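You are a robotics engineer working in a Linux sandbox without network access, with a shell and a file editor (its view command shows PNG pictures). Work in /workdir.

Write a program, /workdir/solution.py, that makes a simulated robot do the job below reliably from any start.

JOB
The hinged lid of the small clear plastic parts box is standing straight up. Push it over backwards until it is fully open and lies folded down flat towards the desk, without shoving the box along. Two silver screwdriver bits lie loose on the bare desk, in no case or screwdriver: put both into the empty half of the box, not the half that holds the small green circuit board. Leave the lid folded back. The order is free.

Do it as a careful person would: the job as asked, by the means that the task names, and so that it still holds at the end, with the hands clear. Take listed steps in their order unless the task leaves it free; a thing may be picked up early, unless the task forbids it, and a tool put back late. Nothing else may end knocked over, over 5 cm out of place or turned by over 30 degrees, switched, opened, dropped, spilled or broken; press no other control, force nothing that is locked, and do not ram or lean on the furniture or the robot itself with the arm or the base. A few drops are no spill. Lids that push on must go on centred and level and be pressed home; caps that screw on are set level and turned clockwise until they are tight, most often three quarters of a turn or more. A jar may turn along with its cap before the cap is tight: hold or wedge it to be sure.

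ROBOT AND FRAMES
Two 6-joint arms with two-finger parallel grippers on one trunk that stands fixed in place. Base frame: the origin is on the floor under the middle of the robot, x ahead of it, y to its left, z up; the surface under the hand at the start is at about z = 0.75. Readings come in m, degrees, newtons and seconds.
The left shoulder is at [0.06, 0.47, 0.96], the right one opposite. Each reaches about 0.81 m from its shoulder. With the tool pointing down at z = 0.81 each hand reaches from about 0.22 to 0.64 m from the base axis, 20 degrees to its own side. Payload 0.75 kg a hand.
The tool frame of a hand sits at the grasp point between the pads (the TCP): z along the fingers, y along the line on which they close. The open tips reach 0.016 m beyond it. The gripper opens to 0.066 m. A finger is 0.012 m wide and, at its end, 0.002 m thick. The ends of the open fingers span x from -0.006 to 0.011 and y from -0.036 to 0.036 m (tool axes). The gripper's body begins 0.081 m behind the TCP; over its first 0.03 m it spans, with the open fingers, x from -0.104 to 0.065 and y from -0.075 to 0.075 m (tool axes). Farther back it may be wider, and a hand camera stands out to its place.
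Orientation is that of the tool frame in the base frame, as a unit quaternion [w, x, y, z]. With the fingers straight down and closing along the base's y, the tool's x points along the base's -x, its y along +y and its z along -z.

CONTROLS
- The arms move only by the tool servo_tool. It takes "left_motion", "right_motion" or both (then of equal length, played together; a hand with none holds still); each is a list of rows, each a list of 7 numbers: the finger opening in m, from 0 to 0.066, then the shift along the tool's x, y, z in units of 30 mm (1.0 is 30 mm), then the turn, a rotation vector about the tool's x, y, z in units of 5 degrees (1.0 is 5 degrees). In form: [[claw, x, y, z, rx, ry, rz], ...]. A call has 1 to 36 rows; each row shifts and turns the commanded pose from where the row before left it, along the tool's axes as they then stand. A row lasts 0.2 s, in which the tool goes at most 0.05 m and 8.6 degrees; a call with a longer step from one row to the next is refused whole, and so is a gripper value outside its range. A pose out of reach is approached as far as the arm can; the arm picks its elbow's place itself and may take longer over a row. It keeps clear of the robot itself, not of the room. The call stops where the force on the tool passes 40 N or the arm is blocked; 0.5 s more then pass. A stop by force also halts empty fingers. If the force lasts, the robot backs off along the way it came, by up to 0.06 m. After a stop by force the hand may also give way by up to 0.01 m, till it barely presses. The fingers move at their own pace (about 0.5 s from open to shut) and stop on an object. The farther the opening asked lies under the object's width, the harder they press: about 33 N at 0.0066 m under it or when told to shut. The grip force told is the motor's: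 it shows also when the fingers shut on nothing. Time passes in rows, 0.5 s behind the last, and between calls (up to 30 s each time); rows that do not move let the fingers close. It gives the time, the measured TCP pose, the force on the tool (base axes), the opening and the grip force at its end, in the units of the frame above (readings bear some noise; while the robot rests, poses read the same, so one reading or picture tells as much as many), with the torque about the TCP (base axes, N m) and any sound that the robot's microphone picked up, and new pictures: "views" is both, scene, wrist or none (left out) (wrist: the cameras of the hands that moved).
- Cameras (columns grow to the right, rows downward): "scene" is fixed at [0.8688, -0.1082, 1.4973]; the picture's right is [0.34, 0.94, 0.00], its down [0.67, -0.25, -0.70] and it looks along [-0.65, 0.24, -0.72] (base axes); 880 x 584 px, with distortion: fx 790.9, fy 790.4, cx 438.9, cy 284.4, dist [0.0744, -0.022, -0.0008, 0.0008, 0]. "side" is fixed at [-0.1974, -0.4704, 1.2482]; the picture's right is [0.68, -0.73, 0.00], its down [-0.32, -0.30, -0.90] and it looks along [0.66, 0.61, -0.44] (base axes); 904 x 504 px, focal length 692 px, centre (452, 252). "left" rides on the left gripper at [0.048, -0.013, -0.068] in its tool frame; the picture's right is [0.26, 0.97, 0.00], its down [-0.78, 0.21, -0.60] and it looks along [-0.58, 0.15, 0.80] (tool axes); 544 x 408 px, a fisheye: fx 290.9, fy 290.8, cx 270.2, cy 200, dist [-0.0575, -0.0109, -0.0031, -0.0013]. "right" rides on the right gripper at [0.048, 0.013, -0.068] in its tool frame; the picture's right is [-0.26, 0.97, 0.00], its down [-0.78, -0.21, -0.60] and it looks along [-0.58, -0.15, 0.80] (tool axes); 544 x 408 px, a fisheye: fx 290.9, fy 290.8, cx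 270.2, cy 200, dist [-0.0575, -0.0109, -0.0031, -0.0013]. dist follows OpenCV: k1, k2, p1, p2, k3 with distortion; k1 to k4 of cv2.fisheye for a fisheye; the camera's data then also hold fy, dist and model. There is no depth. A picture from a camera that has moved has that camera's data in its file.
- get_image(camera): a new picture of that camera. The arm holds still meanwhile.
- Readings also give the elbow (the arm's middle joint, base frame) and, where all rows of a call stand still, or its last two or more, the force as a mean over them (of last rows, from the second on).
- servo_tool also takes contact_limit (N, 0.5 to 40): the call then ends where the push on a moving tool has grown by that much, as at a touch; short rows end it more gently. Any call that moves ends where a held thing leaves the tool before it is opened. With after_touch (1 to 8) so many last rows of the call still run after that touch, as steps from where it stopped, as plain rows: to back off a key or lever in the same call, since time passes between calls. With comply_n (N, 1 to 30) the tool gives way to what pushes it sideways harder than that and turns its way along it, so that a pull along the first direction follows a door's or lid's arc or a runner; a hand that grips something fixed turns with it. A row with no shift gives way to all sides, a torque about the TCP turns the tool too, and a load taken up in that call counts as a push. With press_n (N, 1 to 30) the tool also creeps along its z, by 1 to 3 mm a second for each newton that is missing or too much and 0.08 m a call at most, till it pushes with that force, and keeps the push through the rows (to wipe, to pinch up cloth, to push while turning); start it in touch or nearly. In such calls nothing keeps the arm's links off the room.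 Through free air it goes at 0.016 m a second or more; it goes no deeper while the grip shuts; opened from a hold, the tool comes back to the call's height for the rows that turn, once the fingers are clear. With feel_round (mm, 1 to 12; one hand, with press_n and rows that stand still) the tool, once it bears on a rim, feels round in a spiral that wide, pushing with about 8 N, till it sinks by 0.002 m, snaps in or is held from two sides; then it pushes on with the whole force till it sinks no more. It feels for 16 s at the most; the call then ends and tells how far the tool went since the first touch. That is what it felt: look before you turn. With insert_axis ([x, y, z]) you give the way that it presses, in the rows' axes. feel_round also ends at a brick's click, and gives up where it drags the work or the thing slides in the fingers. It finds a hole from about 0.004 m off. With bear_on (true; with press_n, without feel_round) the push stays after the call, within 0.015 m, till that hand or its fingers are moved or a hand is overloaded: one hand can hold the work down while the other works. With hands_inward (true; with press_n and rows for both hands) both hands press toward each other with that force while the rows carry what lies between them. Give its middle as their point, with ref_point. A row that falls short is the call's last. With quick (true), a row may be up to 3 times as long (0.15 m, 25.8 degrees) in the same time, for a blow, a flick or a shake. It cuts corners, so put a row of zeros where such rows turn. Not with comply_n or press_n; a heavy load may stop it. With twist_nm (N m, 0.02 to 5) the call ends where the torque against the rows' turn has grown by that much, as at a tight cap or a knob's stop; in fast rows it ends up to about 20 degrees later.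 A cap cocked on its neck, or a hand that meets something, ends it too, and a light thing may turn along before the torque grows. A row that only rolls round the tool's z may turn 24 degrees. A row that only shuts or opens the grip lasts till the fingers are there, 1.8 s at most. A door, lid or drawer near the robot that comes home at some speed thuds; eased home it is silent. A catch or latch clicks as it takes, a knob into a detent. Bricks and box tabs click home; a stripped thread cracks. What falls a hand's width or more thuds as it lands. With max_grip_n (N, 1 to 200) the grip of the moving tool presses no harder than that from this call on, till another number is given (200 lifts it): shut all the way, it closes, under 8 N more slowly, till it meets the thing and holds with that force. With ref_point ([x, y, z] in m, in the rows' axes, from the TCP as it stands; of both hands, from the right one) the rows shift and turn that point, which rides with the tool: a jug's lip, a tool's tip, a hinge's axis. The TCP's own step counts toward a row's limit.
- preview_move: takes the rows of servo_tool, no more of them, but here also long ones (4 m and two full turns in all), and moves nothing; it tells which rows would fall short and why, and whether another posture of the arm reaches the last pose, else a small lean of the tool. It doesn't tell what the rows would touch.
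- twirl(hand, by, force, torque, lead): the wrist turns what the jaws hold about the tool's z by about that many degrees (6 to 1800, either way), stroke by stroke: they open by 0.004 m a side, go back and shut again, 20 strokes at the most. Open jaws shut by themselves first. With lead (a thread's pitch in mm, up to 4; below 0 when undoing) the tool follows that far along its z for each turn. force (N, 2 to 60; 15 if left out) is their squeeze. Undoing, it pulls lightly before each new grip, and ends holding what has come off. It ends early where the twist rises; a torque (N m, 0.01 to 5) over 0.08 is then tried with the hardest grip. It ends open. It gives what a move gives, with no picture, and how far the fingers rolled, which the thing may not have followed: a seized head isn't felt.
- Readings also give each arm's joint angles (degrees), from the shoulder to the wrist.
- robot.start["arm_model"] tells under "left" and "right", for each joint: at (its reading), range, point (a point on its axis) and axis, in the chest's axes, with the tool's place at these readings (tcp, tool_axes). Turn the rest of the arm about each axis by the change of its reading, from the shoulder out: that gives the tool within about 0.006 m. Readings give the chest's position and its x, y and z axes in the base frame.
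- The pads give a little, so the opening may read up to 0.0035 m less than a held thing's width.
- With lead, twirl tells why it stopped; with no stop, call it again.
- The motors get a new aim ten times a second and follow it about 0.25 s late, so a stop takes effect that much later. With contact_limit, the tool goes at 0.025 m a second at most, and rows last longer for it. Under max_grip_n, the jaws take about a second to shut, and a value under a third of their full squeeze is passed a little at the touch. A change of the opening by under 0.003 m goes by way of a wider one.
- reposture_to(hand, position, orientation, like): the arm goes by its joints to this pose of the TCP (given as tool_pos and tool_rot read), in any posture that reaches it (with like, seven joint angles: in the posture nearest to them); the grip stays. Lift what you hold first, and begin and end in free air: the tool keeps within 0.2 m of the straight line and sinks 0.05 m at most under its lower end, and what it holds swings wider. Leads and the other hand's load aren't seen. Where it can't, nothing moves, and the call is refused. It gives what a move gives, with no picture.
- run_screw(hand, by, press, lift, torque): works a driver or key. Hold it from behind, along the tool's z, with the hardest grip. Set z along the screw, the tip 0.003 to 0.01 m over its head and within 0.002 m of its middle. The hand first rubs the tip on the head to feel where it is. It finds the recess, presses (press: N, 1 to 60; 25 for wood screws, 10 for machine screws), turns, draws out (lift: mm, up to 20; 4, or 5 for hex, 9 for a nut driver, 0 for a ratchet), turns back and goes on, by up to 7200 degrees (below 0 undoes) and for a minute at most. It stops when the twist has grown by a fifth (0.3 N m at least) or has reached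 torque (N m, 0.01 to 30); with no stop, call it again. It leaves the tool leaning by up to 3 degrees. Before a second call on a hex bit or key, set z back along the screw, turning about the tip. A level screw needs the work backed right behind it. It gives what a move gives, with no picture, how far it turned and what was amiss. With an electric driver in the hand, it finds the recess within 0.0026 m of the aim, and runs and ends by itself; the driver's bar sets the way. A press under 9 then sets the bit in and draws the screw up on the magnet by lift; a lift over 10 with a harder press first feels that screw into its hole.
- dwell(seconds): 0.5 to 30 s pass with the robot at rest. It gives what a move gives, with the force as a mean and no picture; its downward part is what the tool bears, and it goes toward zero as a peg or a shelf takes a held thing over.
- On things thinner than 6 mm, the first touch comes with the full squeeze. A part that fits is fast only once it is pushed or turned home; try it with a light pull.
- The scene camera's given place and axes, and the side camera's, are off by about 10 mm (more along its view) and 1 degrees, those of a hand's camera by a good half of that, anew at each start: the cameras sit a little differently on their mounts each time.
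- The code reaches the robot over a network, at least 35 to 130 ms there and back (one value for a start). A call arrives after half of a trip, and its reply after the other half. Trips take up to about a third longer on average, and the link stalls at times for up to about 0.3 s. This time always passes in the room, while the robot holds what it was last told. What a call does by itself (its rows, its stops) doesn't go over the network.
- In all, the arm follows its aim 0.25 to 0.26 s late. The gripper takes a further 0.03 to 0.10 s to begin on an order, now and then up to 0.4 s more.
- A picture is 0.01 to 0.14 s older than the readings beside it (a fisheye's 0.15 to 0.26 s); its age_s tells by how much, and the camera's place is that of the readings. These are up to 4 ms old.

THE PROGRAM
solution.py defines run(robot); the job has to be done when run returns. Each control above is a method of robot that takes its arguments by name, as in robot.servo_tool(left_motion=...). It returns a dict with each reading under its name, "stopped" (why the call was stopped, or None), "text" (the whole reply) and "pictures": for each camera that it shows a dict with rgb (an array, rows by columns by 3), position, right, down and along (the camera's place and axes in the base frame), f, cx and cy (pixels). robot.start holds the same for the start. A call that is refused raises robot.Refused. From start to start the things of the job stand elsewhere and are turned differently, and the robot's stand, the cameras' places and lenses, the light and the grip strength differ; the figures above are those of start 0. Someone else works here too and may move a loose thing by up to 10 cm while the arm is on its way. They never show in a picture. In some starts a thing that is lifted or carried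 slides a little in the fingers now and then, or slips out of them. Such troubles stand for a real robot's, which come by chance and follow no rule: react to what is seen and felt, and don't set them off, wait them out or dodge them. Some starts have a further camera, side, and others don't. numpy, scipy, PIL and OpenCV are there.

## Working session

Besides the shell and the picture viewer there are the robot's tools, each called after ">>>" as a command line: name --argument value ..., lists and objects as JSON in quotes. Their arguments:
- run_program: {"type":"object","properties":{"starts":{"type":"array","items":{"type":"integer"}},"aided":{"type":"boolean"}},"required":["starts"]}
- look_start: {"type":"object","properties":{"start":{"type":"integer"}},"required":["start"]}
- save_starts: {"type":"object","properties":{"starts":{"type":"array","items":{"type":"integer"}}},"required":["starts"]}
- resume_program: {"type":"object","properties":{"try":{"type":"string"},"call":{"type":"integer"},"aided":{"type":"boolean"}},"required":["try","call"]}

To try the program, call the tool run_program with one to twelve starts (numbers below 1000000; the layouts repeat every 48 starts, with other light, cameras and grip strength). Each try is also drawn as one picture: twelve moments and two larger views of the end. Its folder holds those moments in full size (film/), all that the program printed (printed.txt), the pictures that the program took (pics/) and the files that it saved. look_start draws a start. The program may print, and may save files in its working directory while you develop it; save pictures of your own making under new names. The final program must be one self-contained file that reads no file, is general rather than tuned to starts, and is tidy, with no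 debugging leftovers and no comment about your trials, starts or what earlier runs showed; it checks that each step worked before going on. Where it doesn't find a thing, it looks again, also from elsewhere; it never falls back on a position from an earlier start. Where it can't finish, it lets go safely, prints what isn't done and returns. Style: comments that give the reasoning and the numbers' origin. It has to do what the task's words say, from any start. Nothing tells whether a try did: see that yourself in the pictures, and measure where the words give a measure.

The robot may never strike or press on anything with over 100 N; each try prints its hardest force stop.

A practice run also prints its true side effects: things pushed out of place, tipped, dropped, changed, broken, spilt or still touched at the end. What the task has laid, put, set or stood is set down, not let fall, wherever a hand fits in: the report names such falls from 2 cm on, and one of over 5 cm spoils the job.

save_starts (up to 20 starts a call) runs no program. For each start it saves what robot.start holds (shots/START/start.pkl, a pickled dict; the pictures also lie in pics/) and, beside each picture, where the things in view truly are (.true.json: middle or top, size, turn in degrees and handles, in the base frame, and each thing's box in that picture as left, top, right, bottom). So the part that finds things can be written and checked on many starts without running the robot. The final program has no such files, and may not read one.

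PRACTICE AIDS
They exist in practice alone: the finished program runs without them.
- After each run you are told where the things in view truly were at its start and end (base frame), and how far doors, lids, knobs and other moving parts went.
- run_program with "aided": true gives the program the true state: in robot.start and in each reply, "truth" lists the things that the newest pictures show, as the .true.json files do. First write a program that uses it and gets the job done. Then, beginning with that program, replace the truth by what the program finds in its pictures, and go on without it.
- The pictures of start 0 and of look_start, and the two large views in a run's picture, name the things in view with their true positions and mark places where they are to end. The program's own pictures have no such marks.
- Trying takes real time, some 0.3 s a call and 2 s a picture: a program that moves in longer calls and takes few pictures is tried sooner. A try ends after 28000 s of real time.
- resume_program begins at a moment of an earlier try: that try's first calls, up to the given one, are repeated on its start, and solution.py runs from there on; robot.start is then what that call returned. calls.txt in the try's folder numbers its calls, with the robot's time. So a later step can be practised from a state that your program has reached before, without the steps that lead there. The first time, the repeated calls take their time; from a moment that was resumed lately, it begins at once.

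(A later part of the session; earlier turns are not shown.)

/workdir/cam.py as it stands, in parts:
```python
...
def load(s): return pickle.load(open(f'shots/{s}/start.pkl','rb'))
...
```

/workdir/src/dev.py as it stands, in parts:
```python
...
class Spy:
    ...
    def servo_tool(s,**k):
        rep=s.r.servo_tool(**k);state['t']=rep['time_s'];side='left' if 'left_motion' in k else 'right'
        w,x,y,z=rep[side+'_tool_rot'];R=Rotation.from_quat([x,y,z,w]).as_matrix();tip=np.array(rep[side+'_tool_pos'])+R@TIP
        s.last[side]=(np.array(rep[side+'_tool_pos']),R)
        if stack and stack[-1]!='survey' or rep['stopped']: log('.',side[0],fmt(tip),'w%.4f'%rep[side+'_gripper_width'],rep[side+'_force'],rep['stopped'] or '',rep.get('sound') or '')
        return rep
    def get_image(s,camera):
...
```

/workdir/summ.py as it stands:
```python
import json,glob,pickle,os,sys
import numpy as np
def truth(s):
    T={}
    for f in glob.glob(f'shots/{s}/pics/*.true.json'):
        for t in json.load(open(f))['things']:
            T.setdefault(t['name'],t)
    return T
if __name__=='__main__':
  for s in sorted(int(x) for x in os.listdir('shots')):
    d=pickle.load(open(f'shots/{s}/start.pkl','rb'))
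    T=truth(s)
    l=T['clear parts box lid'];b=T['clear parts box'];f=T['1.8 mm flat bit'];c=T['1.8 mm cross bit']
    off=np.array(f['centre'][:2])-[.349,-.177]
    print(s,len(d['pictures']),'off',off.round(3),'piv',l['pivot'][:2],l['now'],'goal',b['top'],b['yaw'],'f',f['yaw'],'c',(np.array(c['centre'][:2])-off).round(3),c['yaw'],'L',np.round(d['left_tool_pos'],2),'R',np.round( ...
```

View /workdir/tmp/a.png

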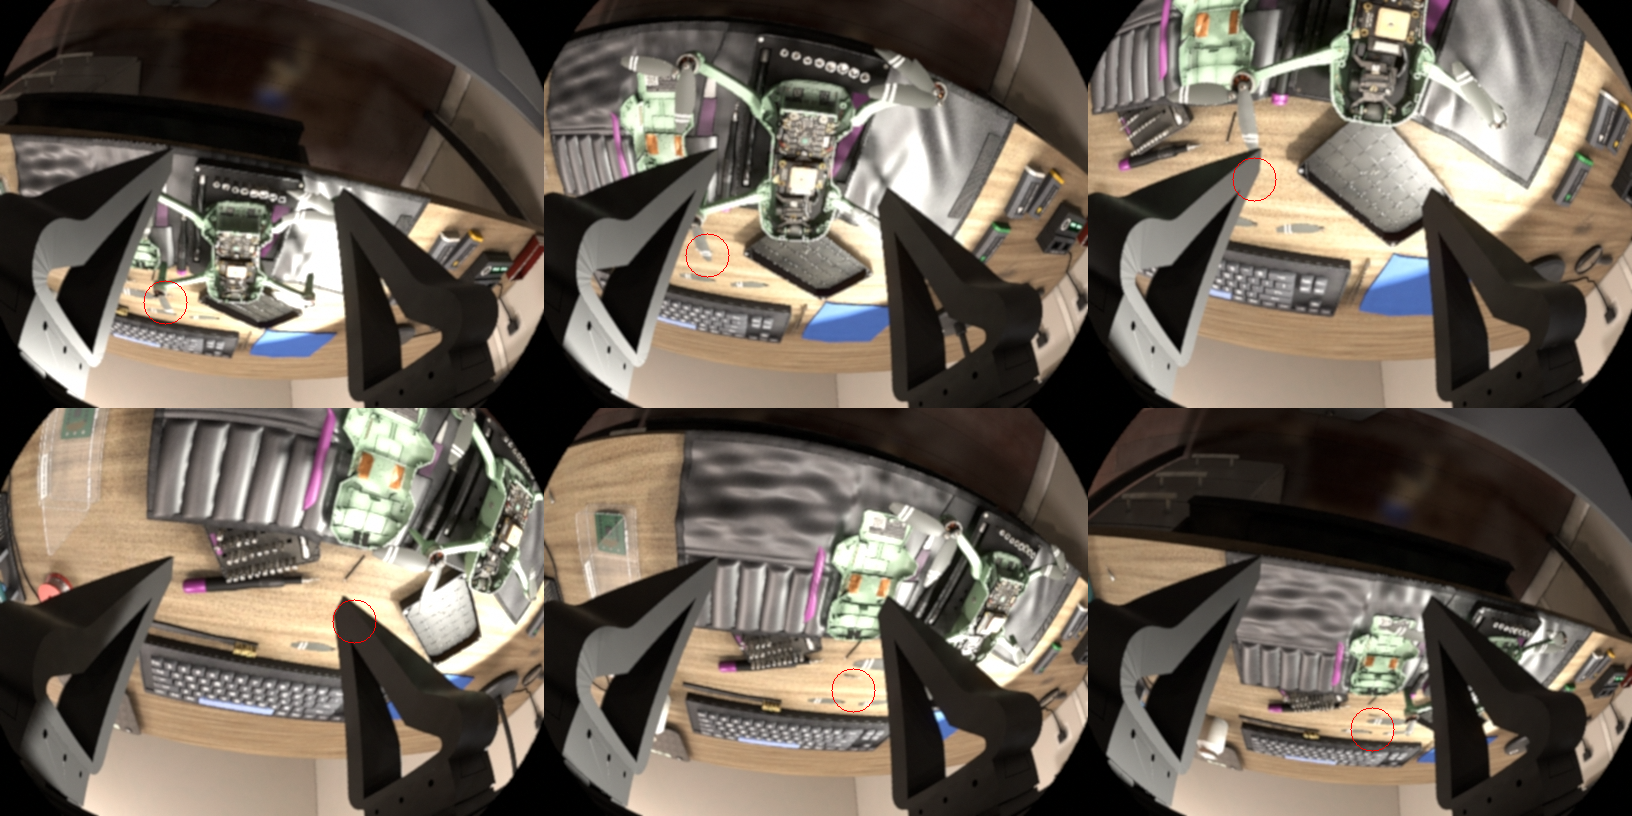

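```bash
cd /workdir; sed -e 's/lid 9[0-9.]* \[[^]]*\] //' runs/009_start37/dev.txt | cut -c1-170 | awk 'NR<=150' | grep -v '> see_bit' 
```

```text
   0.0  > survey 
  31.9  <survey Box([0.3691 -0.2093] 174) [Bit([0.2947 -0.2461] ax-153 q0.19), Bit([0.5095 0.2100] ax85 q0.15), Bit([0.5787 0.2100] ax74 q0.10)] ['[0.0082 0.0033 -0.0038]
  31.9  > inspect  right
  37.3   . r [0.3717 -0.1763 0.8850] w0.0660 [-9.0, -8.2, 0.8]  
  37.3   pic 12 176.0 f [0.299, -0.227, 0.752] c [0.506, 0.204, 0.752]
  39.0   . r [0.3729 -0.1771 0.9499] w0.0660 [-3.0, -1.6, -9.5]  
  39.0   pic 13 176.0 f [0.299, -0.227, 0.752] c [0.506, 0.204, 0.752]
  39.0  <inspect Box([0.3741 -0.2020] 174) lid 92.0 tilt [ 0.  -2.4] inside []
  39.0  > fetch  Bit([0.2947 -0.2461] ax-153 q0.19)
  39.0   > pick  right Bit([0.2947 -0.2461] ax-153 q0.19)
  39.0    > inspect  right
  40.9     . r [0.3799 -0.1703 0.8869] w0.0660 [3.4, 2.7, 6.8]  
  40.9     pic 14 176.0 f [0.299, -0.227, 0.752] c [0.506, 0.204, 0.752]
  42.6     . r [0.3769 -0.1703 0.9478] w0.0660 [-2.1, -2.9, -9.8]  
  42.6     pic 15 176.0 f [0.299, -0.227, 0.752] c [0.506, 0.204, 0.752]
  42.6    <inspect Box([0.3747 -0.2004] 174) lid 92.0 tilt [ 0.2 -2.9] inside [[0.3192 -0.1610 0.7540]]
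  48.7    . r [0.2945 -0.2437 0.8879] w0.0660 [10.8, 11.5, -0.4]  
  48.7     pic 16 176.0 f [0.299, -0.227, 0.752] c [0.506, 0.204, 0.752]
  48.7    < see_bit Bit([0.3023 -0.2373] ax-153 q0.19)
  48.7    < plan_grasp Pose([0.3023 -0.2373 0.7500] yaw72 lean[-2.  6.] c20.6)
  48.7    < plan_grasp Pose([0.3023 -0.2373 0.7500] yaw72 lean[-2.  6.] c14.7)
  48.7    > swing_lid  right 60.000
  48.7     > inspect  right
  54.9      . r [0.3790 -0.1717 0.8833] w0.0660 [-14.2, -12.4, -3.1]  
  54.9      pic 17 176.0 f [0.299, -0.227, 0.752] c [0.506, 0.204, 0.752]
  56.7      . r [0.3797 -0.1704 0.9472] w0.0660 [-2.4, -2.3, -9.1]  
  56.7      pic 18 176.0 f [0.299, -0.227, 0.752] c [0.506, 0.204, 0.752]
  56.7     <inspect Box([0.3756 -0.2005] 174) lid 92.0 tilt [ 0.  -3.2] inside [[0.3201 -0.1616 0.7540]]
  56.7     < best_pose Pose([0.3781 -0.1777 0.8232] yaw-96 lean[ 0. -0.] c0.0)
  58.8     . r [0.3724 -0.2408 0.8859] w0.0000 [13.6, 10.3, 0.6]  
  60.8     . r [0.3694 -0.2438 0.8335] w0.0000 [3.7, 3.6, 5.4]  
  64.2     . r [0.3768 -0.1769 0.8215] w0.0000 [-11.5, -12.3, -0.3]  
  66.0     . r [0.3771 -0.1927 0.8327] w0.0000 [10.8, 9.5, -5.9]  
  66.0     > inspect  right
  68.0      . r [0.3759 -0.1942 0.8826] w0.0000 [-3.3, -1.7, -9.6]  
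  69.4      . r [0.3781 -0.1700 0.8860] w0.0661 [-11.5, -11.4, -1.3]  
  69.4      pic 19 lid 58.9 [0.374, -0.191, 0.773] 176.0 f [0.299, -0.227, 0.752] c [0.506, 0.204, 0.752]
  71.1      . r [0.3786 -0.1690 0.9518] w0.0661 [-2.5, -2.0, -9.7]  
  71.1      pic 20 lid 58.9 [0.374, -0.191, 0.773] 176.0 f [0.299, -0.227, 0.752] c [0.506, 0.204, 0.752]
  71.1     <inspect Box([0.3766 -0.1996] 174) lid 58.0 tilt [-0.1 -3.5] inside [[0.3628 -0.1773 0.7540]]
  71.1    > pick  right Bit([0.3023 -0.2373] ax-153 q0.19)
  71.1     > inspect  right
  73.0      . r [0.3813 -0.1658 0.8880] w0.0661 [3.8, 4.3, 6.5]  
  73.0      pic 21 lid 58.9 [0.374, -0.191, 0.773] 176.0 f [0.299, -0.227, 0.752] c [0.506, 0.204, 0.752]
  74.7      . r [0.3798 -0.1669 0.9492] w0.0661 [-2.8, -2.8, -9.3]  
  74.7      pic 22 lid 58.9 [0.374, -0.191, 0.773] 176.0 f [0.299, -0.227, 0.752] c [0.506, 0.204, 0.752]
  74.7     <inspect Box([0.3749 -0.1983] 173) lid 60.0 tilt [ 0.3 -3.4] inside [[0.3625 -0.1788 0.7540]]
  80.8     . r [0.3037 -0.2354 0.8851] w0.0661 [10.3, 10.6, -0.6]  
  80.8      pic 23 lid 58.9 [0.374, -0.191, 0.773] 176.0 f [0.299, -0.227, 0.752] c [0.506, 0.204, 0.752]
  80.8     < see_bit Bit([0.3022 -0.2355] ax-153 q0.18)
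  80.8     < plan_grasp Pose([0.3022 -0.2355 0.7500] yaw177 lean[0. 4.] c14.2)
  80.8     < plan_grasp Pose([0.3022 -0.2355 0.7500] yaw177 lean[0. 4.] c14.2)
  87.0     . r [0.3031 -0.2363 0.8860] w0.0299 [10.1, 11.0, -0.3]  
  88.8     . r [0.3026 -0.2372 0.8301] w0.0299 [4.1, 1.7, 7.5]  
  88.8      pic 24 lid 58.9 [0.374, -0.191, 0.773] 176.0 f [0.299, -0.227, 0.752] c [0.506, 0.204, 0.752]
  88.8     < see_bit Bit([0.3051 -0.2332] ax-153 q0.17)
  90.6     . r [0.3061 -0.2327 0.7949] w0.0299 [3.8, 2.7, 6.4]  
  90.6      pic 25 lid 58.9 [0.374, -0.191, 0.773] 176.0 f [0.299, -0.227, 0.752] c [0.506, 0.204, 0.752]
  90.6    ! pick Trouble('the bit is no longer where it was')
  90.6   ! pick Trouble('the bit is no longer where it was')
  90.6  ! fetch Trouble('the bit is no longer where it was')
  90.6  > survey 
 130.8  <survey Box([0.3693 -0.2095] 175) [Bit([0.2947 -0.2463] ax-152 q0.18), Bit([0.5096 0.2098] ax86 q0.12), Bit([0.5788 0.2129] ax71 q0.11)] ['[0.0082 0.0033 -0.0038]
 130.8  > inspect  right
 136.0   . r [0.3697 -0.1762 0.8842] w0.0659 [-11.9, -10.4, -0.9]  
 136.0   pic 38 lid 58.9 [0.374, -0.191, 0.773] 176.0 f [0.299, -0.227, 0.752] c [0.506, 0.204, 0.752]
 137.7   . r [0.3700 -0.1783 0.9482] w0.0659 [-3.0, -1.1, -9.9]  
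 137.7   pic 39 lid 58.9 [0.374, -0.191, 0.773] 176.0 f [0.299, -0.227, 0.752] c [0.506, 0.204, 0.752]
 137.7  <inspect Box([0.3752 -0.2008] 174) lid 58.0 tilt [ 0.1 -3.1] inside [[0.3667 -0.1749 0.7540]]
 137.7  > fetch  Bit([0.2947 -0.2463] ax-152 q0.18)
 137.7   > pick  right Bit([0.2947 -0.2463] ax-152 q0.18)
 137.7    > inspect  right
 139.6     . r [0.3808 -0.1680 0.8874] w0.0659 [3.8, 3.1, 5.3]  
 139.6     pic 40 lid 58.9 [0.374, -0.191, 0.773] 176.0 f [0.299, -0.227, 0.752] c [0.506, 0.204, 0.752]
 141.3     . r [0.3800 -0.1685 0.9506] w0.0659 [-1.8, -2.4, -10.6]  
 141.3     pic 41 lid 58.9 [0.374, -0.191, 0.773] 176.0 f [0.299, -0.227, 0.752] c [0.506, 0.204, 0.752]
 141.3    <inspect Box([0.3755 -0.1998] 173) lid 58.0 tilt [ 0.1 -3.3] inside [[0.3624 -0.1783 0.7540], [0.3209 -0.1744 0.7540]]
 147.3    . r [0.2962 -0.2456 0.8865] w0.0659 [11.7, 9.9, -0.1]  
 147.3     pic 42 lid 58.9 [0.374, -0.191, 0.773] 176.0 f [0.299, -0.227, 0.752] c [0.506, 0.204, 0.752]
 147.3    < see_bit Bit([0.3027 -0.2372] ax-153 q0.18)
 147.3    < plan_grasp Pose([0.3027 -0.2372 0.7500] yaw57 lean[-1.  6.] c13.3)
 147.3    < plan_grasp Pose([0.3027 -0.2372 0.7500] yaw57 lean[-1.  6.] c13.3)
 149.3    . r [0.3023 -0.2382 0.8852] w0.0303 [11.0, 10.8, -0.5]  
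 151.1    . r [0.3038 -0.2378 0.8309] w0.0303 [2.5, 3.6, 7.4]  
 151.1     pic 43 lid 58.9 [0.374, -0.191, 0.773] 176.0 f [0.299, -0.227, 0.752] c [0.506, 0.204, 0.752]
 151.1    < see_bit Bit([0.3001 -0.2348] ax-152 q0.18)
 152.8    . r [0.3002 -0.2345 0.7951] w0.0303 [4.7, 2.8, 6.6]  
 152.8     pic 44 lid 58.9 [0.374, -0.191, 0.773] 176.0 f [0.299, -0.227, 0.752] c [0.506, 0.204, 0.752]
 152.8    < see_bit Bit([0.3001 -0.2348] ax-151 q0.19)
 154.4    . r [0.3002 -0.2346 0.7717] w0.0303 [4.8, 2.9, 6.2]  
 154.4     pic 45 lid 58.9 [0.374, -0.191, 0.773] 176.0 f [0.299, -0.227, 0.752] c [0.506, 0.204, 0.752]
 154.4    < see_bit Bit([0.2998 -0.2351] ax-152 q0.19)
 156.7    . r [0.2976 -0.2366 0.7569] w0.0238 [-0.6, -1.1, 5.6]  
 156.7    > lower right 0.744
 157.7     . r [0.2977 -0.2361 0.7551] w0.0238 [0.1, -0.6, 5.3]  
 158.7     . r [0.2976 -0.2363 0.7527] w0.0238 [0.2, -0.6, 4.9]  
 159.7     . r [0.2972 -0.2366 0.7508] w0.0238 [-2.5, -1.4, 6.2]  
 160.7     . r [0.2976 -0.2362 0.7496] w0.0238 [-1.5, -1.8, 10.8]  
 161.7     . r [0.2978 -0.2361 0.7496] w0.0234 [-2.9, -4.4, 17.2]  
 162.7    . r [0.2977 -0.2360 0.7494] w0.0235 [-5.1, -5.9, 3.8]  
 163.6    . r [0.2979 -0.2352 0.7513] w0.0043 [-3.7, -2.2, 1.3] stopped in row 1 (right hand): the force on the tool passed its limit at 40 N (the readings are from after
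 163.6   ! pick Trouble('the right arm stopped: stopped in row 1 (right hand): the force on the tool passed its limit at 40 N (the readings are from after the stop); the 
 163.6  ! fetch Trouble('the right arm stopped: stopped in row 1 (right hand): the force on the tool passed its limit at 40 N (the readings are from after the stop); the 
 163.6  > survey 
 200.9  <survey Box([0.3677 -0.2081] 172) [Bit([0.2987 -0.2414] ax52 q0.18), Bit([0.5095 0.2095] ax86 q0.12), Bit([0.4692 0.1875] ax165 q0.03)] ['[0.0082 0.0033 -0.0038]'
 200.9  > inspect  right
 206.2   . r [0.3695 -0.1766 0.8844] w0.0656 [-11.8, -10.4, -0.4]  
 206.2   pic 58 lid 58.9 [0.374, -0.191, 0.773] 176.0 f [0.302, -0.223, 0.752] c [0.506, 0.204, 0.752]
 207.9   . r [0.3689 -0.1768 0.9483] w0.0656 [-1.5, -2.2, -9.8]  
 207.9   pic 59 lid 58.9 [0.374, -0.191, 0.773] 176.0 f [0.302, -0.223, 0.752] c [0.506, 0.204, 0.752]
 207.9  <inspect Box([0.3759 -0.2004] 174) lid 58.0 tilt [ 0.  -3.3] inside [[0.3671 -0.1736 0.7540], [0.3236 -0.1694 0.7540]]
 207.9  > fetch  Bit([0.2987 -0.2414] ax52 q0.18)
 207.9   > pick  right Bit([0.2987 -0.2414] ax52 q0.18)
 207.9    > inspect  right
 209.8     . r [0.3808 -0.1677 0.8865] w0.0656 [3.9, 3.5, 7.4]  
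 209.8     pic 60 lid 58.9 [0.374, -0.191, 0.773] 176.0 f [0.302, -0.223, 0.752] c [0.506, 0.204, 0.752]
 211.5     . r [0.3809 -0.1692 0.9495] w0.0656 [-2.8, -2.3, -9.3]  
 211.5     pic 61 lid 58.9 [0.374, -0.191, 0.773] 176.0 f [0.302, -0.223, 0.752] c [0.506, 0.204, 0.752]
 211.5    <inspect Box([0.3747 -0.2000] 174) lid 58.0 tilt [ 0.2 -3. ] inside [[0.3561 -0.1783 0.7540], [0.3561 -0.1783 0.7540]]
 217.6    . r [0.2987 -0.2398 0.8861] w0.0656 [11.8, 10.3, -0.5]  
 217.6     pic 62 lid 58.9 [0.374, -0.191, 0.773] 176.0 f [0.302, -0.223, 0.752] c [0.506, 0.204, 0.752]
 217.6    < see_bit Bit([0.3059 -0.2319] ax53 q0.18)
 217.6    < plan_grasp Pose([0.3059 -0.2319 0.7500] yaw68 lean[-2.  6.] c9.6)
 219.6    . r [0.3061 -0.2338 0.8855] w0.0299 [2.3, 3.4, 5.2]  
 221.4    . r [0.3069 -0.2318 0.8292] w0.0299 [3.5, 1.6, 6.3]  
 221.4     pic 63 lid 58.9 [0.374, -0.191, 0.773] 176.0 f [0.302, -0.223, 0.752] c [0.506, 0.204, 0.752]
 221.4    < see_bit Bit([0.3043 -0.2297] ax53 q0.19)
 223.2    . r [0.3020 -0.2280 0.7955] w0.0299 [3.1, 1.5, 6.4]  
 223.2     pic 64 lid 58.9 [0.374, -0.191, 0.773] 176.0 f [0.302, -0.223, 0.752] c [0.506, 0.204, 0.752]
 223.2    < see_bit Bit([0.3043 -0.2296] ax52 q0.19)
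 224.7    . r [0.3060 -0.2297 0.7724] w0.0299 [5.9, 2.4, 4.9]  
 224.7     pic 65 lid 58.9 [0.374, -0.191, 0.773] 176.0 f [0.302, -0.223, 0.752] c [0.506, 0.204, 0.752]
 224.7    < see_bit Bit([0.3049 -0.2296] ax52 q0.20)
 227.2    . r [0.3034 -0.2292 0.7568] w0.0209 [3.6, 2.8, 6.0]  
 227.2    > lower right 0.744
 228.2     . r [0.3016 -0.2303 0.7540] w0.0209 [-0.4, -0.9, 5.9]  
 229.2     . r [0.3015 -0.2303 0.7517] w0.0209 [0.5, -1.4, 5.4]  
 230.2     . r [0.3017 -0.2303 0.7500] w0.0209 [0.0, -0.9, 4.8]  
```

```bash
cd /workdir; for s in 1 25 7 37 2; do echo "== $s"; grep -B4 -A0 'stopped in' runs/009_start$s/dev.txt | grep -v '!' | cut -c1-200; done; echo; sed -e 's/lid 9[0-9.]* \[[^]]*\] //' runs/009_start37/dev.txt | cut -c1-170 | awk 'NR>150' | grep -v '> see_bit' | grep -v ' \. ' | grep -v '> inspect' | grep -v 'pic'
```

```text
== 1
 119.9    . r [0.5319 -0.1425 0.8775] w0.0107 [2.0, 1.5, -7.3]  
 119.9  > fetch  Bit([0.3535 -0.1785] ax-153 q0.07)
 119.9   > pick  right Bit([0.3535 -0.1785] ax-153 q0.07)
 119.9    > inspect  right
 121.2     . r [0.5295 -0.1404 0.8866] w0.0660 [-28.0, -21.3, -4.8] stopped in row 3 (right hand): the force on the tool passed its limit at 40 N (the readings are from after the stop); the commanded 
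== 25
  33.2  <survey Box([0.4483 -0.0273] -87) [Bit([0.5003 0.2950] ax87 q0.17), Bit([0.3119 -0.1245] ax-150 q0.17)] ['[-0.0004 -0.0020 0.0053]', '[-0.0048 0.0050 -0.0007]']
  33.2  > inspect  right
  36.7   . r [0.4148 -0.0301 0.8877] w0.0662 [-22.2, -27.6, -4.8]  
  36.7   pic 12 lid 94.8 [0.453, -0.028, 0.773] -89.0 f [0.299, -0.127, 0.752] c [0.506, 0.304, 0.752]
  38.8   . r [0.4153 -0.0299 0.9530] w0.0662 [2.1, 3.3, 0.7] stopped in row 5 (right hand): the force on the tool passed its limit at 40 N (the readings are from after the stop); the commanded pose is
== 7
 150.1    > lower right 0.744
 151.1     . r [0.3086 -0.2135 0.7533] w0.0265 [4.2, 6.0, 7.4]  
 152.1     . r [0.3087 -0.2135 0.7532] w0.0264 [1.9, 3.5, 10.3]  
 153.1    . r [0.3087 -0.2135 0.7533] w0.0266 [6.7, 9.7, -0.2]  
 153.9    . r [0.3090 -0.2130 0.7558] w0.0000 [-1.9, -0.1, 0.6] stopped in row 1 (right hand): the force on the tool passed its limit at 40 N (the readings are from after the stop); the commanded pose
--
 328.9    . l [0.5001 0.2531 0.7877] w0.0034 [-1.9, 0.9, -8.4]  
 328.9   < pick True
 328.9   < plan_place Pose([0.3374 -0.0960 0.7560] yaw-101 lean[  2. -13.] c1.3)
 328.9   > carry  left Pose([0.3198 -0.1140 0.7900] yaw-101 lean[  2. -13.] c1.3)
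 333.5    . l [0.4682 0.0044 0.7832] w0.0000 [6.6, -7.9, -1.3] stopped in row 20 (left hand): the held thing left the tool; the commanded pose is now the measured one 
== 37
 159.7     . r [0.2972 -0.2366 0.7508] w0.0238 [-2.5, -1.4, 6.2]  
 160.7     . r [0.2976 -0.2362 0.7496] w0.0238 [-1.5, -1.8, 10.8]  
 161.7     . r [0.2978 -0.2361 0.7496] w0.0234 [-2.9, -4.4, 17.2]  
 162.7    . r [0.2977 -0.2360 0.7494] w0.0235 [-5.1, -5.9, 3.8]  
 163.6    . r [0.2979 -0.2352 0.7513] w0.0043 [-3.7, -2.2, 1.3] stopped in row 1 (right hand): the force on the tool passed its limit at 40 N (the readings are from after the stop); the commanded pose
== 2

 236.2   < plan_stopover Pose([0.4850 -0.0650 0.7530] yaw44 lean[-4.  9.] c0.9)
 236.2   > carry  right Pose([0.4850 -0.0650 0.7530] yaw44 lean[-4.  9.] c0.9)
 241.9   > set_down  right Pose([0.4850 -0.0650 0.7530] yaw44 lean[-4.  9.] c0.9)
 244.5    > lower right 0.753
 253.1  > fetch  Bit([0.3056 -0.2223] ax51 q0.14)
 260.7    <inspect Box([0.3750 -0.2008] 174) lid 58.0 tilt [-0.2 -2.9] inside [[0.3556 -0.1790 0.7540], [0.3556 -0.1790 0.7540], [0.3218 -0.1758 0.7540]]
 266.7  > swing_lid  right 170.000
 274.4   <inspect Box([0.3752 -0.2018] 174) lid 58.0 tilt [-0.4 -2.8] inside [[0.3611 -0.1793 0.7540], [0.3207 -0.1546 0.7540]]
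 274.4   < best_pose Pose([0.3690 -0.2573 0.7831] yaw-96 lean[ 0. -0.] c0.0)
 284.5   > lower right 0.783
 295.5   <inspect Box([0.3599 -0.2237] -180) lid 130.0 tilt [ 0.4 -3.3] inside []
 295.5  > fetch  Bit([0.4850 -0.0650] ax52 q0.18)
 301.3    < see_bit Bit([0.4921 -0.0669] ax-136 q0.19)
 301.3    < plan_grasp Pose([0.4921 -0.0669 0.7500] yaw59 lean[ 4. 15.] c3.5)
 305.0    < see_bit Bit([0.4891 -0.0672] ax46 q0.20)
 306.7    < see_bit Bit([0.4884 -0.0684] ax-135 q0.19)
 308.2    < see_bit Bit([0.4894 -0.0687] ax-135 q0.18)
 310.8    > lower right 0.744
 319.8  ! fetch Trouble('the fingers missed the bit')
 319.8  > survey 
 357.0  <survey Box([0.3550 -0.2309] -180) [Bit([0.4865 -0.0711] ax58 q0.19), Bit([0.5098 0.2102] ax85 q0.11)] ['[0.0082 0.0033 -0.0038]', '[0.0007 -0.0016 -0.0010]']
 363.9  <inspect Box([0.3615 -0.2247] -180) lid 132.0 tilt [-0.1 -3.5] inside []
 363.9  > fetch  Bit([0.4865 -0.0711] ax58 q0.19)
 369.8    < see_bit Bit([0.4943 -0.0656] ax58 q0.19)
 369.8    < plan_grasp Pose([0.4943 -0.0656 0.7500] yaw-92 lean[0. 5.] c2.2)
 377.4    < see_bit Bit([0.4954 -0.0596] ax59 q0.06)
 379.1    < see_bit Bit([0.4954 -0.0600] ax58 q0.07)
 380.7    < see_bit Bit([0.4939 -0.0618] ax58 q0.18)
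 383.4    > lower right 0.744
 393.4  ! fetch Trouble('the fingers missed the bit')
 393.4  > survey 
 431.0  <survey Box([0.3544 -0.2310] -180) [Bit([0.4903 -0.0681] ax71 q0.18), Bit([0.5098 0.2104] ax85 q0.10)] ['[0.0082 0.0033 -0.0038]', '[0.0007 -0.0016 -0.0010]']
 437.6  <inspect Box([0.3621 -0.2257] -180) lid 124.0 tilt [-0.3 -3.6] inside []
 437.6  > fetch  Bit([0.4903 -0.0681] ax71 q0.18)
 443.5    < see_bit Bit([0.4973 -0.0643] ax70 q0.17)
 443.5    < plan_grasp Pose([0.4973 -0.0643 0.7500] yaw-95 lean[ 1. 10.] c1.0)
 451.3    < see_bit Bit([0.4973 -0.0565] ax70 q0.03)
 453.1    < see_bit Bit([0.4964 -0.0589] ax71 q0.17)
 454.6    < see_bit Bit([0.4958 -0.0603] ax71 q0.17)
 457.2    > lower right 0.744
 466.2  ! fetch Trouble('the fingers missed the bit')
 466.2  > survey 
 504.2  <survey Box([0.3539 -0.2313] -180) [Bit([0.4976 -0.0740] ax87 q0.17), Bit([0.5120 0.2070] ax85 q0.14), Bit([0.5120 -0.0431] ax89 q0.09)] ['[0.0082 0.0033 -0.0038]
 510.9  <inspect Box([0.3611 -0.2252] -180) lid 134.0 tilt [ 0.  -3.2] inside []
```

```bash
cd /workdir; awk '$1>=304 && $1<=320 || $1>=380 && $1<=394 || $1>=454 && $1<=467 || $1>=274 && $1<=291' runs/009_start37/dev.txt | sed -e 's/lid [0-9.]* \[[^]]*\] //' | cut -c1-140 | grep -v '> see_bit'; echo; grep -v ' \. ' runs/009_start7/dev.txt | grep -v '> see_bit' | grep -v '> inspect' | awk '$1>300' | cut -c1-170 | head -40
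```

```text
 274.4    . r [0.3781 -0.1703 0.9477] w0.0659 [-1.1, -2.8, -9.9]  
 274.4    pic 70 176.0 f [0.489, -0.058, 0.752] c [0.506, 0.204, 0.752]
 274.4   <inspect Box([0.3752 -0.2018] 174) lid 58.0 tilt [-0.4 -2.8] inside [[0.3611 -0.1793 0.7540], [0.3207 -0.1546 0.7540]]
 274.4   < best_pose Pose([0.3690 -0.2573 0.7831] yaw-96 lean[ 0. -0.] c0.0)
 276.3   . r [0.3819 -0.1276 0.8849] w0.0000 [-12.1, -13.9, -0.4]  
 278.5   . r [0.3865 -0.1299 0.8221] w0.0000 [3.8, 4.0, 6.5]  
 284.5   . r [0.3681 -0.2564 0.7918] w0.0000 [3.2, 4.0, 6.7]  
 284.5   > lower right 0.783
 285.5    . r [0.3683 -0.2569 0.7903] w0.0000 [2.8, 2.7, 8.6]  
 286.5    . r [0.3684 -0.2572 0.7889] w0.0000 [3.5, 3.5, 7.2]  
 287.5    . r [0.3687 -0.2573 0.7878] w0.0000 [3.4, 0.8, 11.5]  
 287.5   > inspect  right
 290.3    . r [0.3667 -0.2578 0.8821] w0.0000 [-2.0, -2.4, -10.8]  
 305.0    . r [0.4926 -0.0693 0.8298] w0.0298 [6.6, 5.4, 5.7]  
 305.0     pic 75 -176.0 f [0.489, -0.058, 0.752] c [0.506, 0.204, 0.752]
 305.0    < see_bit Bit([0.4891 -0.0672] ax46 q0.20)
 306.7    . r [0.4879 -0.0653 0.7945] w0.0298 [5.4, 4.8, 5.5]  
 306.7     pic 76 -176.0 f [0.489, -0.058, 0.752] c [0.506, 0.204, 0.752]
 306.7    < see_bit Bit([0.4884 -0.0684] ax-135 q0.19)
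 308.2    . r [0.4890 -0.0694 0.7726] w0.0298 [4.6, 5.3, 5.3]  
 308.2     pic 77 -176.0 f [0.489, -0.058, 0.752] c [0.506, 0.204, 0.752]
 308.2    < see_bit Bit([0.4894 -0.0687] ax-135 q0.18)
 310.8    . r [0.4898 -0.0702 0.7555] w0.0211 [0.3, -0.2, 4.9]  
 310.8    > lower right 0.744
 311.8     . r [0.4895 -0.0708 0.7523] w0.0211 [-2.1, -2.5, 5.0]  
 312.8     . r [0.4892 -0.0708 0.7505] w0.0211 [-5.5, -2.6, 5.7]  
 313.8     . r [0.4893 -0.0704 0.7493] w0.0211 [-1.7, -0.8, 4.4]  
 314.8     . r [0.4900 -0.0703 0.7482] w0.0211 [2.7, 0.8, 3.9]  
 315.8     . r [0.4902 -0.0703 0.7477] w0.0207 [1.0, 0.3, 8.1]  
 316.8    . r [0.4901 -0.0701 0.7475] w0.0206 [7.5, 6.4, -0.5]  
 318.0    . r [0.4904 -0.0699 0.7477] w0.0014 [7.1, 6.0, -0.2]  
 319.8    . r [0.4898 -0.0697 0.7896] w0.0014 [-5.3, -3.5, -8.9]  
 319.8   ! pick Trouble('the fingers missed the bit')
 319.8  ! fetch Trouble('the fingers missed the bit')
 319.8  > survey 
 380.7    . r [0.4972 -0.0580 0.7762] w0.0301 [7.1, 5.4, 4.9]  
 380.7     pic 95 -176.0 f [0.488, -0.057, 0.752] c [0.506, 0.204, 0.752]
 380.7    < see_bit Bit([0.4939 -0.0618] ax58 q0.18)
 383.4    . r [0.4940 -0.0621 0.7571] w0.0238 [-13.9, -11.0, 4.7]  
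 383.4    > lower right 0.744
 384.4     . r [0.4942 -0.0621 0.7554] w0.0238 [-10.0, -8.6, 4.5]  
 385.4     . r [0.4938 -0.0622 0.7516] w0.0238 [-14.9, -13.6, 4.4]  
 386.4     . r [0.4949 -0.0616 0.7516] w0.0238 [-6.7, -5.6, 4.4]  
 387.4     . r [0.4941 -0.0620 0.7485] w0.0238 [-25.1, -21.9, 4.1]  
 388.4     . r [0.4946 -0.0616 0.7485] w0.0243 [-25.7, -22.3, 5.8]  
 389.4     . r [0.4951 -0.0617 0.7483] w0.0244 [-20.9, -18.8, 7.8]  
 390.4    . r [0.4946 -0.0619 0.7501] w0.0240 [-20.2, -17.7, 0.3]  
 391.6    . r [0.4957 -0.0608 0.7517] w0.0000 [13.4, 13.2, 0.8]  
 393.4    . r [0.4936 -0.0624 0.7844] w0.0000 [-3.1, -2.7, -7.9]  
 393.4   ! pick Trouble('the fingers missed the bit')
 393.4  ! fetch Trouble('the fingers missed the bit')
 393.4  > survey 
 454.6    . r [0.4980 -0.0581 0.7723] w0.0298 [5.9, 6.2, 4.6]  
 454.6     pic 113 -176.0 f [0.492, -0.055, 0.752] c [0.506, 0.204, 0.752]
 454.6    < see_bit Bit([0.4958 -0.0603] ax71 q0.17)
 457.2    . r [0.4966 -0.0611 0.7564] w0.0210 [7.2, 5.3, 3.8]  
 457.2    > lower right 0.744
 458.2     . r [0.4956 -0.0619 0.7531] w0.0210 [-4.8, -2.1, 3.6]  
 459.2     . r [0.4957 -0.0619 0.7514] w0.0210 [3.9, 3.2, 5.6]  
 460.2     . r [0.4954 -0.0621 0.7484] w0.0210 [0.3, 1.0, 4.7]  
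 461.2     . r [0.4954 -0.0621 0.7480] w0.0209 [-5.8, -5.0, 7.2]  
 462.2     . r [0.4956 -0.0621 0.7480] w0.0211 [-7.0, -5.9, 8.1]  
 463.2    . r [0.4950 -0.0626 0.7485] w0.0211 [-1.9, -0.9, -0.3]  
 464.4    . r [0.4969 -0.0625 0.7507] w0.0000 [-3.4, -3.3, 1.0]  
 466.2    . r [0.4947 -0.0631 0.7865] w0.0000 [-0.3, 0.6, -7.6]  
 466.2   ! pick Trouble('the fingers missed the bit')
 466.2  ! fetch Trouble('the fingers missed the bit')
 466.2  > survey 

 300.1   pic 75 lid 170.0 [0.312, -0.057, 0.773] -7.0 f [0.329, -0.106, 0.754] c [0.506, 0.254, 0.752]
 301.8   pic 76 lid 170.0 [0.312, -0.057, 0.773] -7.0 f [0.329, -0.106, 0.754] c [0.506, 0.254, 0.752]
 301.8  <inspect Box([0.3074 -0.0608] -11) lid 172.0 tilt [-6.8  0.8] inside [[0.3241 -0.1140 0.7540]]
 301.8  > fetch  Bit([0.5027 0.2621] ax87 q0.14)
 301.8   > pick  left Bit([0.5027 0.2621] ax87 q0.14)
 308.7     pic 77 lid 170.0 [0.312, -0.057, 0.773] -7.0 f [0.329, -0.106, 0.754] c [0.506, 0.254, 0.752]
 308.7    < see_bit Bit([0.5028 0.2611] ax88 q0.14)
 308.7    < plan_grasp Pose([0.5028 0.2611 0.7500] yaw-92 lean[ -4. -15.] c2.9)
 314.2     pic 78 lid 170.0 [0.312, -0.057, 0.773] -7.0 f [0.329, -0.106, 0.754] c [0.506, 0.254, 0.752]
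 314.2    < see_bit Bit([0.5016 0.2584] ax86 q0.14)
 316.0     pic 79 lid 170.0 [0.312, -0.057, 0.773] -7.0 f [0.329, -0.106, 0.754] c [0.506, 0.254, 0.752]
 316.0    < see_bit Bit([0.5034 0.2564] ax86 q0.17)
 317.5     pic 80 lid 170.0 [0.312, -0.057, 0.773] -7.0 f [0.329, -0.106, 0.754] c [0.506, 0.254, 0.752]
 317.5    < see_bit Bit([0.5042 0.2542] ax86 q0.17)
 319.9    > lower left 0.744
 328.9   < pick True
 328.9   < plan_place Pose([0.3374 -0.0960 0.7560] yaw-101 lean[  2. -13.] c1.3)
 328.9   > carry  left Pose([0.3198 -0.1140 0.7900] yaw-101 lean[  2. -13.] c1.3)
 333.5   ! carry Trouble('the left arm stopped: stopped in row 20 (left hand): the held thing left the tool; the commanded pose is now the measured one')
 333.5  ! fetch Trouble('the left arm stopped: stopped in row 20 (left hand): the held thing left the tool; the commanded pose is now the measured one')
 333.5  > survey 
 368.9  <survey Box([0.2923 -0.0548] -11) [Bit([0.4774 0.2081] ax113 q0.14), Bit([0.2771 -0.0240] ax91 q0.11), Bit([0.2853 0.0267] ax-176 q0.05)] ['[0.0031 0.0046 0.0088]
 373.6   pic 93 lid 170.0 [0.312, -0.057, 0.773] -7.0 f [0.329, -0.106, 0.754] c [0.291, -0.025, 0.752]
 375.3   pic 94 lid 170.0 [0.312, -0.057, 0.773] -7.0 f [0.329, -0.106, 0.754] c [0.291, -0.025, 0.752]
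 375.3  <inspect Box([0.3069 -0.0602] -11) lid 172.0 tilt [-6.6  0.6] inside [[0.3236 -0.1138 0.7540]]
 375.3  > fetch  Bit([0.4774 0.2081] ax113 q0.14)
 375.3   > pick  left Bit([0.4774 0.2081] ax113 q0.14)
 382.5     pic 95 lid 170.0 [0.312, -0.057, 0.773] -7.0 f [0.329, -0.106, 0.754] c [0.291, -0.025, 0.752]
 382.5   < pick False
 382.5  > fetch  Bit([0.2771 -0.0240] ax91 q0.11)
 382.5   > pick  right Bit([0.2771 -0.0240] ax91 q0.11)
 389.7     pic 96 lid 170.0 [0.312, -0.057, 0.773] -7.0 f [0.329, -0.106, 0.754] c [0.291, -0.025, 0.752]
 389.7    < see_bit Bit([0.2874 -0.0298] ax92 q0.09)
 389.7    < plan_grasp None
 389.7   ! pick Trouble("the hand doesn't fit over the bit")
 389.7  ! fetch Trouble("the hand doesn't fit over the bit")
 389.7  > survey 
 424.3  <survey Box([0.2925 -0.0547] -12) [Bit([0.4776 0.2084] ax112 q0.14), Bit([0.2775 -0.0228] ax90 q0.11), Bit([0.3328 0.3922] ax-177 q0.07), Bit([0.2861 0.0264] ax-1
 429.0   pic 109 lid 170.0 [0.312, -0.057, 0.773] -7.0 f [0.329, -0.106, 0.754] c [0.291, -0.025, 0.752]
 430.8   pic 110 lid 170.0 [0.312, -0.057, 0.773] -7.0 f [0.329, -0.106, 0.754] c [0.291, -0.025, 0.752]
```

```bash
cd /workdir; head -5 runs/009_start37/calls.txt | cut -c1-200; grep -nE ' (15[4-7]|16[0-3]|30[8-9]|31[0-9])\.[0-9]' runs/009_start37/calls.txt | cut -c1-160 | head -40; cat runs/009_start37/printed.txt | cut -c1-250; python -c "
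import pickle
d=pickle.load(open('shots/37/start.pkl','rb'));print(d.keys())"; python - <<'E'
import sys;sys.path.insert(0,'/workdir')
from summ import *
T=truth(37)
for k in T:
    if '1.8' in k or 'box' in k: print(T[k])
E
```

```text
1 3.2 s servo_tool
2 3.3 s get_image
3 5.3 s servo_tool
4 5.4 s get_image
5 7.4 s servo_tool
102:102 154.4 s servo_tool
103:103 154.5 s get_image
104:104 156.7 s servo_tool
105:105 157.7 s servo_tool
108:108 160.7 s servo_tool
109:109 161.7 s servo_tool
110:110 162.7 s servo_tool
111:111 163.6 s servo_tool
203:203 308.2 s servo_tool
204:204 308.3 s get_image
205:205 310.8 s servo_tool
206:206 311.8 s servo_tool
207:207 312.8 s servo_tool
208:208 313.8 s servo_tool
209:209 314.8 s servo_tool
210:210 315.8 s servo_tool
211:211 316.8 s servo_tool
212:212 318.0 s servo_tool
213:213 319.8 s servo_tool
the bit is no longer where it was; looking again
the right arm stopped: stopped in row 1 (right hand): the force on the tool passed its limit at 40 N (the readings are from after the stop); the commanded pose is now the measured one; looking again
the fingers missed the bit; looking again
the fingers missed the bit; looking again
the fingers missed the bit; looking again
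dict_keys(['stopped', 'text', 'time_s', 'left_tool_pos', 'left_tool_rot', 'left_force', 'left_torque', 'left_gripper_width', 'left_grasp_force', 'left_joint angles', 'left_elbow', 'right_tool_pos', 'right_tool_rot', 'right_force', 'right_torque', 'right_gripper_width', 'right_grasp_force', 'right_joint angles', 'right_elbow', 'chest position', 'chest axes', 'pictures', 'arm_model'])
{'name': 'clear parts box lid', 'centre': [0.374, -0.194, 0.811], 'handles': [[0.374, -0.197, 0.851]], 'moves': 'turns', 'axis': [1.0, -0.07, 0.0], 'pivot': [0.374, -0.191, 0.773], 'now': 94.8, 'shut_open': [0.0, 170.0], 'box': [335, 331, 400, 440]}
{'name': '1.8 mm flat bit', 'centre': [0.299, -0.227, 0.752], 'size': [0.005, 0.004, 0.026], 'yaw': -60.0, 'tilt': 90, 'foot_top_z': [0.75, 0.754], 'box': [295, 413, 317, 420]}
{'name': 'clear parts box', 'top': [0.347, -0.151, 0.752], 'size': [0.056, 0.064], 'yaw': 176.0}
{'name': '1.8 mm cross bit', 'centre': [0.506, 0.204, 0.752], 'size': [0.005, 0.004, 0.026], 'yaw': 174.0, 'tilt': 90, 'foot_top_z': [0.75, 0.754], 'box': [697, 375, 713, 382]}
```

```bash
cd /workdir; cat > src/exp.py <<'E'
import pickle,json,sys
from p5_job import *
class R:
    def __init__(s,r,start):
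        s.r=r;s.Refused=r.Refused
        d=pickle.load(open(f'/workdir/shots/{start}/start.pkl','rb'));d.update({k:v for k,v in r.start.items() if k!='pictures'});s.start=d
    def __getattr__(s,n): return getattr(s.r,n)
def bit(robot,cam,name='flat'):
    rep=robot.get_image(camera=cam)
    return [(t['centre'],t['yaw'],t['tilt'],t['size'],t['foot_top_z']) for t in rep['truth'] if '1.8 mm '+name in t['name']]
def show(tag,rep,side='right'):
    print(tag,rep[side+'_tool_pos'],'w',rep[side+'_gripper_width'],'g',rep[side+'_grasp_force'],rep[side+'_force'],(rep['stopped'] or '')[:70],rep.get('sound') or '')
def run(robot):
    robot=R(robot,37)
    print(bit(robot,'right'))
    show('shut',robot.servo_tool(right_motion=[[0,0,0,0,0,0,0]]*2))
    print(bit(robot,'right'))
    for k in range(3):
        show('up',robot.servo_tool(right_motion=[[0,0,0,-.25,0,0,0]]*2))
        print(bit(robot,'right'))
E
cat > solution.py <<'E'
import sys; sys.path.insert(0,'/workdir/src')
from exp import run
E
```

```text
(no output)
```

>>> resume_program --try "009_start37" --call 211 --aided true

```text
start 37: the program ran to its end; ended at 322 s after 9 calls; force stops 1, the hardest at 40 N; side effects: none; picture: runs/010_start37/film.png
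truly, at the start (base frame, m): clear parts box lid middle [0.374, -0.194, 0.811], turned to 94.8 degrees (shut 0.0, open 170.0); 1.8 mm flat bit middle [0.299, -0.227, 0.752], turned -60.0 degrees; clear parts box top [0.347, -0.151, 0.752], turned 176.0 degrees; 1.8 mm cross bit middle [0.506, 0.204, 0.752], turned 174.0 degrees; soldering station middle [0.335, -0.35, 0.796], turned 90.0 degrees; soldering station power button middle [0.395, -0.381, 0.783], slid to -0.0 (shut 0.0, open 0.002); front right second propeller blade middle [0.396, 0.182, 0.821], turned to -0.0 degrees (shut 0.0, open 360.0); temperature dial middle [0.403, -0.33, 0.775], turned to -0.0 degrees (shut -60.0, open 60.0); pry tool middle [0.361, 0.112, 0.771], turned -90.0 degrees; tool roll pocket flap middle [0.327, 0.041, 0.758], turned to -0.0 degrees (shut 150.0, open 0.0); rear right second propeller blade middle [0.263, 0.164, 0.8], turned to -0.0 degrees (shut 0.0, open 360.0); front right motor middle [0.388, 0.212, 0.815], turned to 0.0 degrees (shut 0.0, open 360.0); soldering station plug middle [0.372, -0.56, 0.835], turned -180.0 degrees; small bit case middle [0.408, 0.07, 0.757], turned -61.0 degrees; front right first propeller blade middle [0.413, 0.22, 0.821], turned to -0.0 degrees (shut 0.0, open 360.0); 3.2 mm hex bit middle [0.443, 0.054, 0.765], turned -61.0 degrees
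truly, at the end (base frame, m): clear parts box lid middle [0.369, -0.248, 0.793], turned to 148.2 degrees (shut 0.0, open 170.0); 1.8 mm flat bit middle [0.498, -0.057, 0.752], turned 159.0 degrees; clear parts box top [0.334, -0.179, 0.752], turned -176.0 degrees; 1.8 mm cross bit middle [0.506, 0.204, 0.752], turned 174.0 degrees; solder spool middle [0.57, -0.155, 0.762], turned -90.0 degrees; 4 mm cross bit middle [0.455, 0.053, 0.765], turned -61.0 degrees; 3.2 mm hex bit middle [0.443, 0.054, 0.765], turned -61.0 degrees; 3.9 mm flat bit middle [0.452, 0.059, 0.765], turned -61.0 degrees; 3.2 mm hex bit middle [0.465, 0.066, 0.765], turned -61.0 degrees; spare motor board middle [0.389, -0.177, 0.755], turned -87.0 degrees; 3.7 mm flat bit middle [0.449, 0.064, 0.765], turned -61.0 degrees; 3 mm hex bit middle [0.483, 0.069, 0.765], turned -57.0 degrees; 3.1 mm hex bit middle [0.461, 0.072, 0.765], turned -61.0 degrees; thick screwdriver middle [0.498, 0.082, 0.757], turned -162.0 degrees; 3.2 mm star bit middle [0.445, 0.07, 0.765], turned -61.0 degrees; 3.1 mm hex bit middle [0.481, 0.075, 0.765], turned -61.0 degrees
truly, parts that move: clear parts box lid turns from 0 (shut) to 170 (open) degrees: 94.8 at the start, 58.9 to 170 on the way, 148.2 at the end; soldering station power button slides from 0 (shut) to 2 (open) mm: -0 at the start, -0 to -0 on the way, -0 at the end; front right second propeller blade turns from 0 (shut) to 360 (open) degrees: -0 at the start, -0 to -0 on the way, -0 at the end; temperature dial turns from -60 (shut) to 60 (open) degrees: -0 at the start, -0 to -0 on the way, -0 at the end; tool roll pocket flap turns from 150 (shut) to 0 (open) degrees: -0 at the start, -0 to -0 on the way, -0 at the end; rear right second propeller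 blade turns from 0 (shut) to 360 (open) degrees: -0 at the start, -0 to -0 on the way, -0 at the end; front right motor turns from 0 (shut) to 360 (open) degrees: 0 at the start, 0 to 0 on the way, 0 at the end; front right first propeller blade turns from 0 (shut) to 360 (open) degrees: -0 at the start, -0 to -0 on the way, -0 at the end
[([0.489, -0.058, 0.752], 136.0, 90, [0.005, 0.004, 0.026], [0.75, 0.754])]
shut [0.4901, -0.0712, 0.7645] w 0.0002 g 25.9 [-13.7, -12.1, -0.6] stopped in row 2 (right hand): the held thing left the tool; the comma 
[([0.491, -0.055, 0.752], -14.0, 95, [0.005, 0.004, 0.026], [0.748, 0.756])]
up [0.4857, -0.0749, 0.7656] w 0.0002 g 26.3 [18.6, 16.3, -8.1]  
[([0.494, -0.056, 0.752], 159.0, 90, [0.005, 0.004, 0.026], [0.749, 0.755])]
up [0.4857, -0.0764, 0.7801] w 0.0002 g 26.3 [18.2, 15.6, -7.2]  
[([0.498, -0.057, 0.752], 159.0, 90, [0.005, 0.004, 0.026], [0.75, 0.755])]
up [0.4851, -0.0807, 0.7956] w 0.0002 g 26.5 [18.2, 15.7, -6.9]  
[([0.498, -0.057, 0.752], 159.0, 90, [0.005, 0.004, 0.026], [0.75, 0.755])]
```

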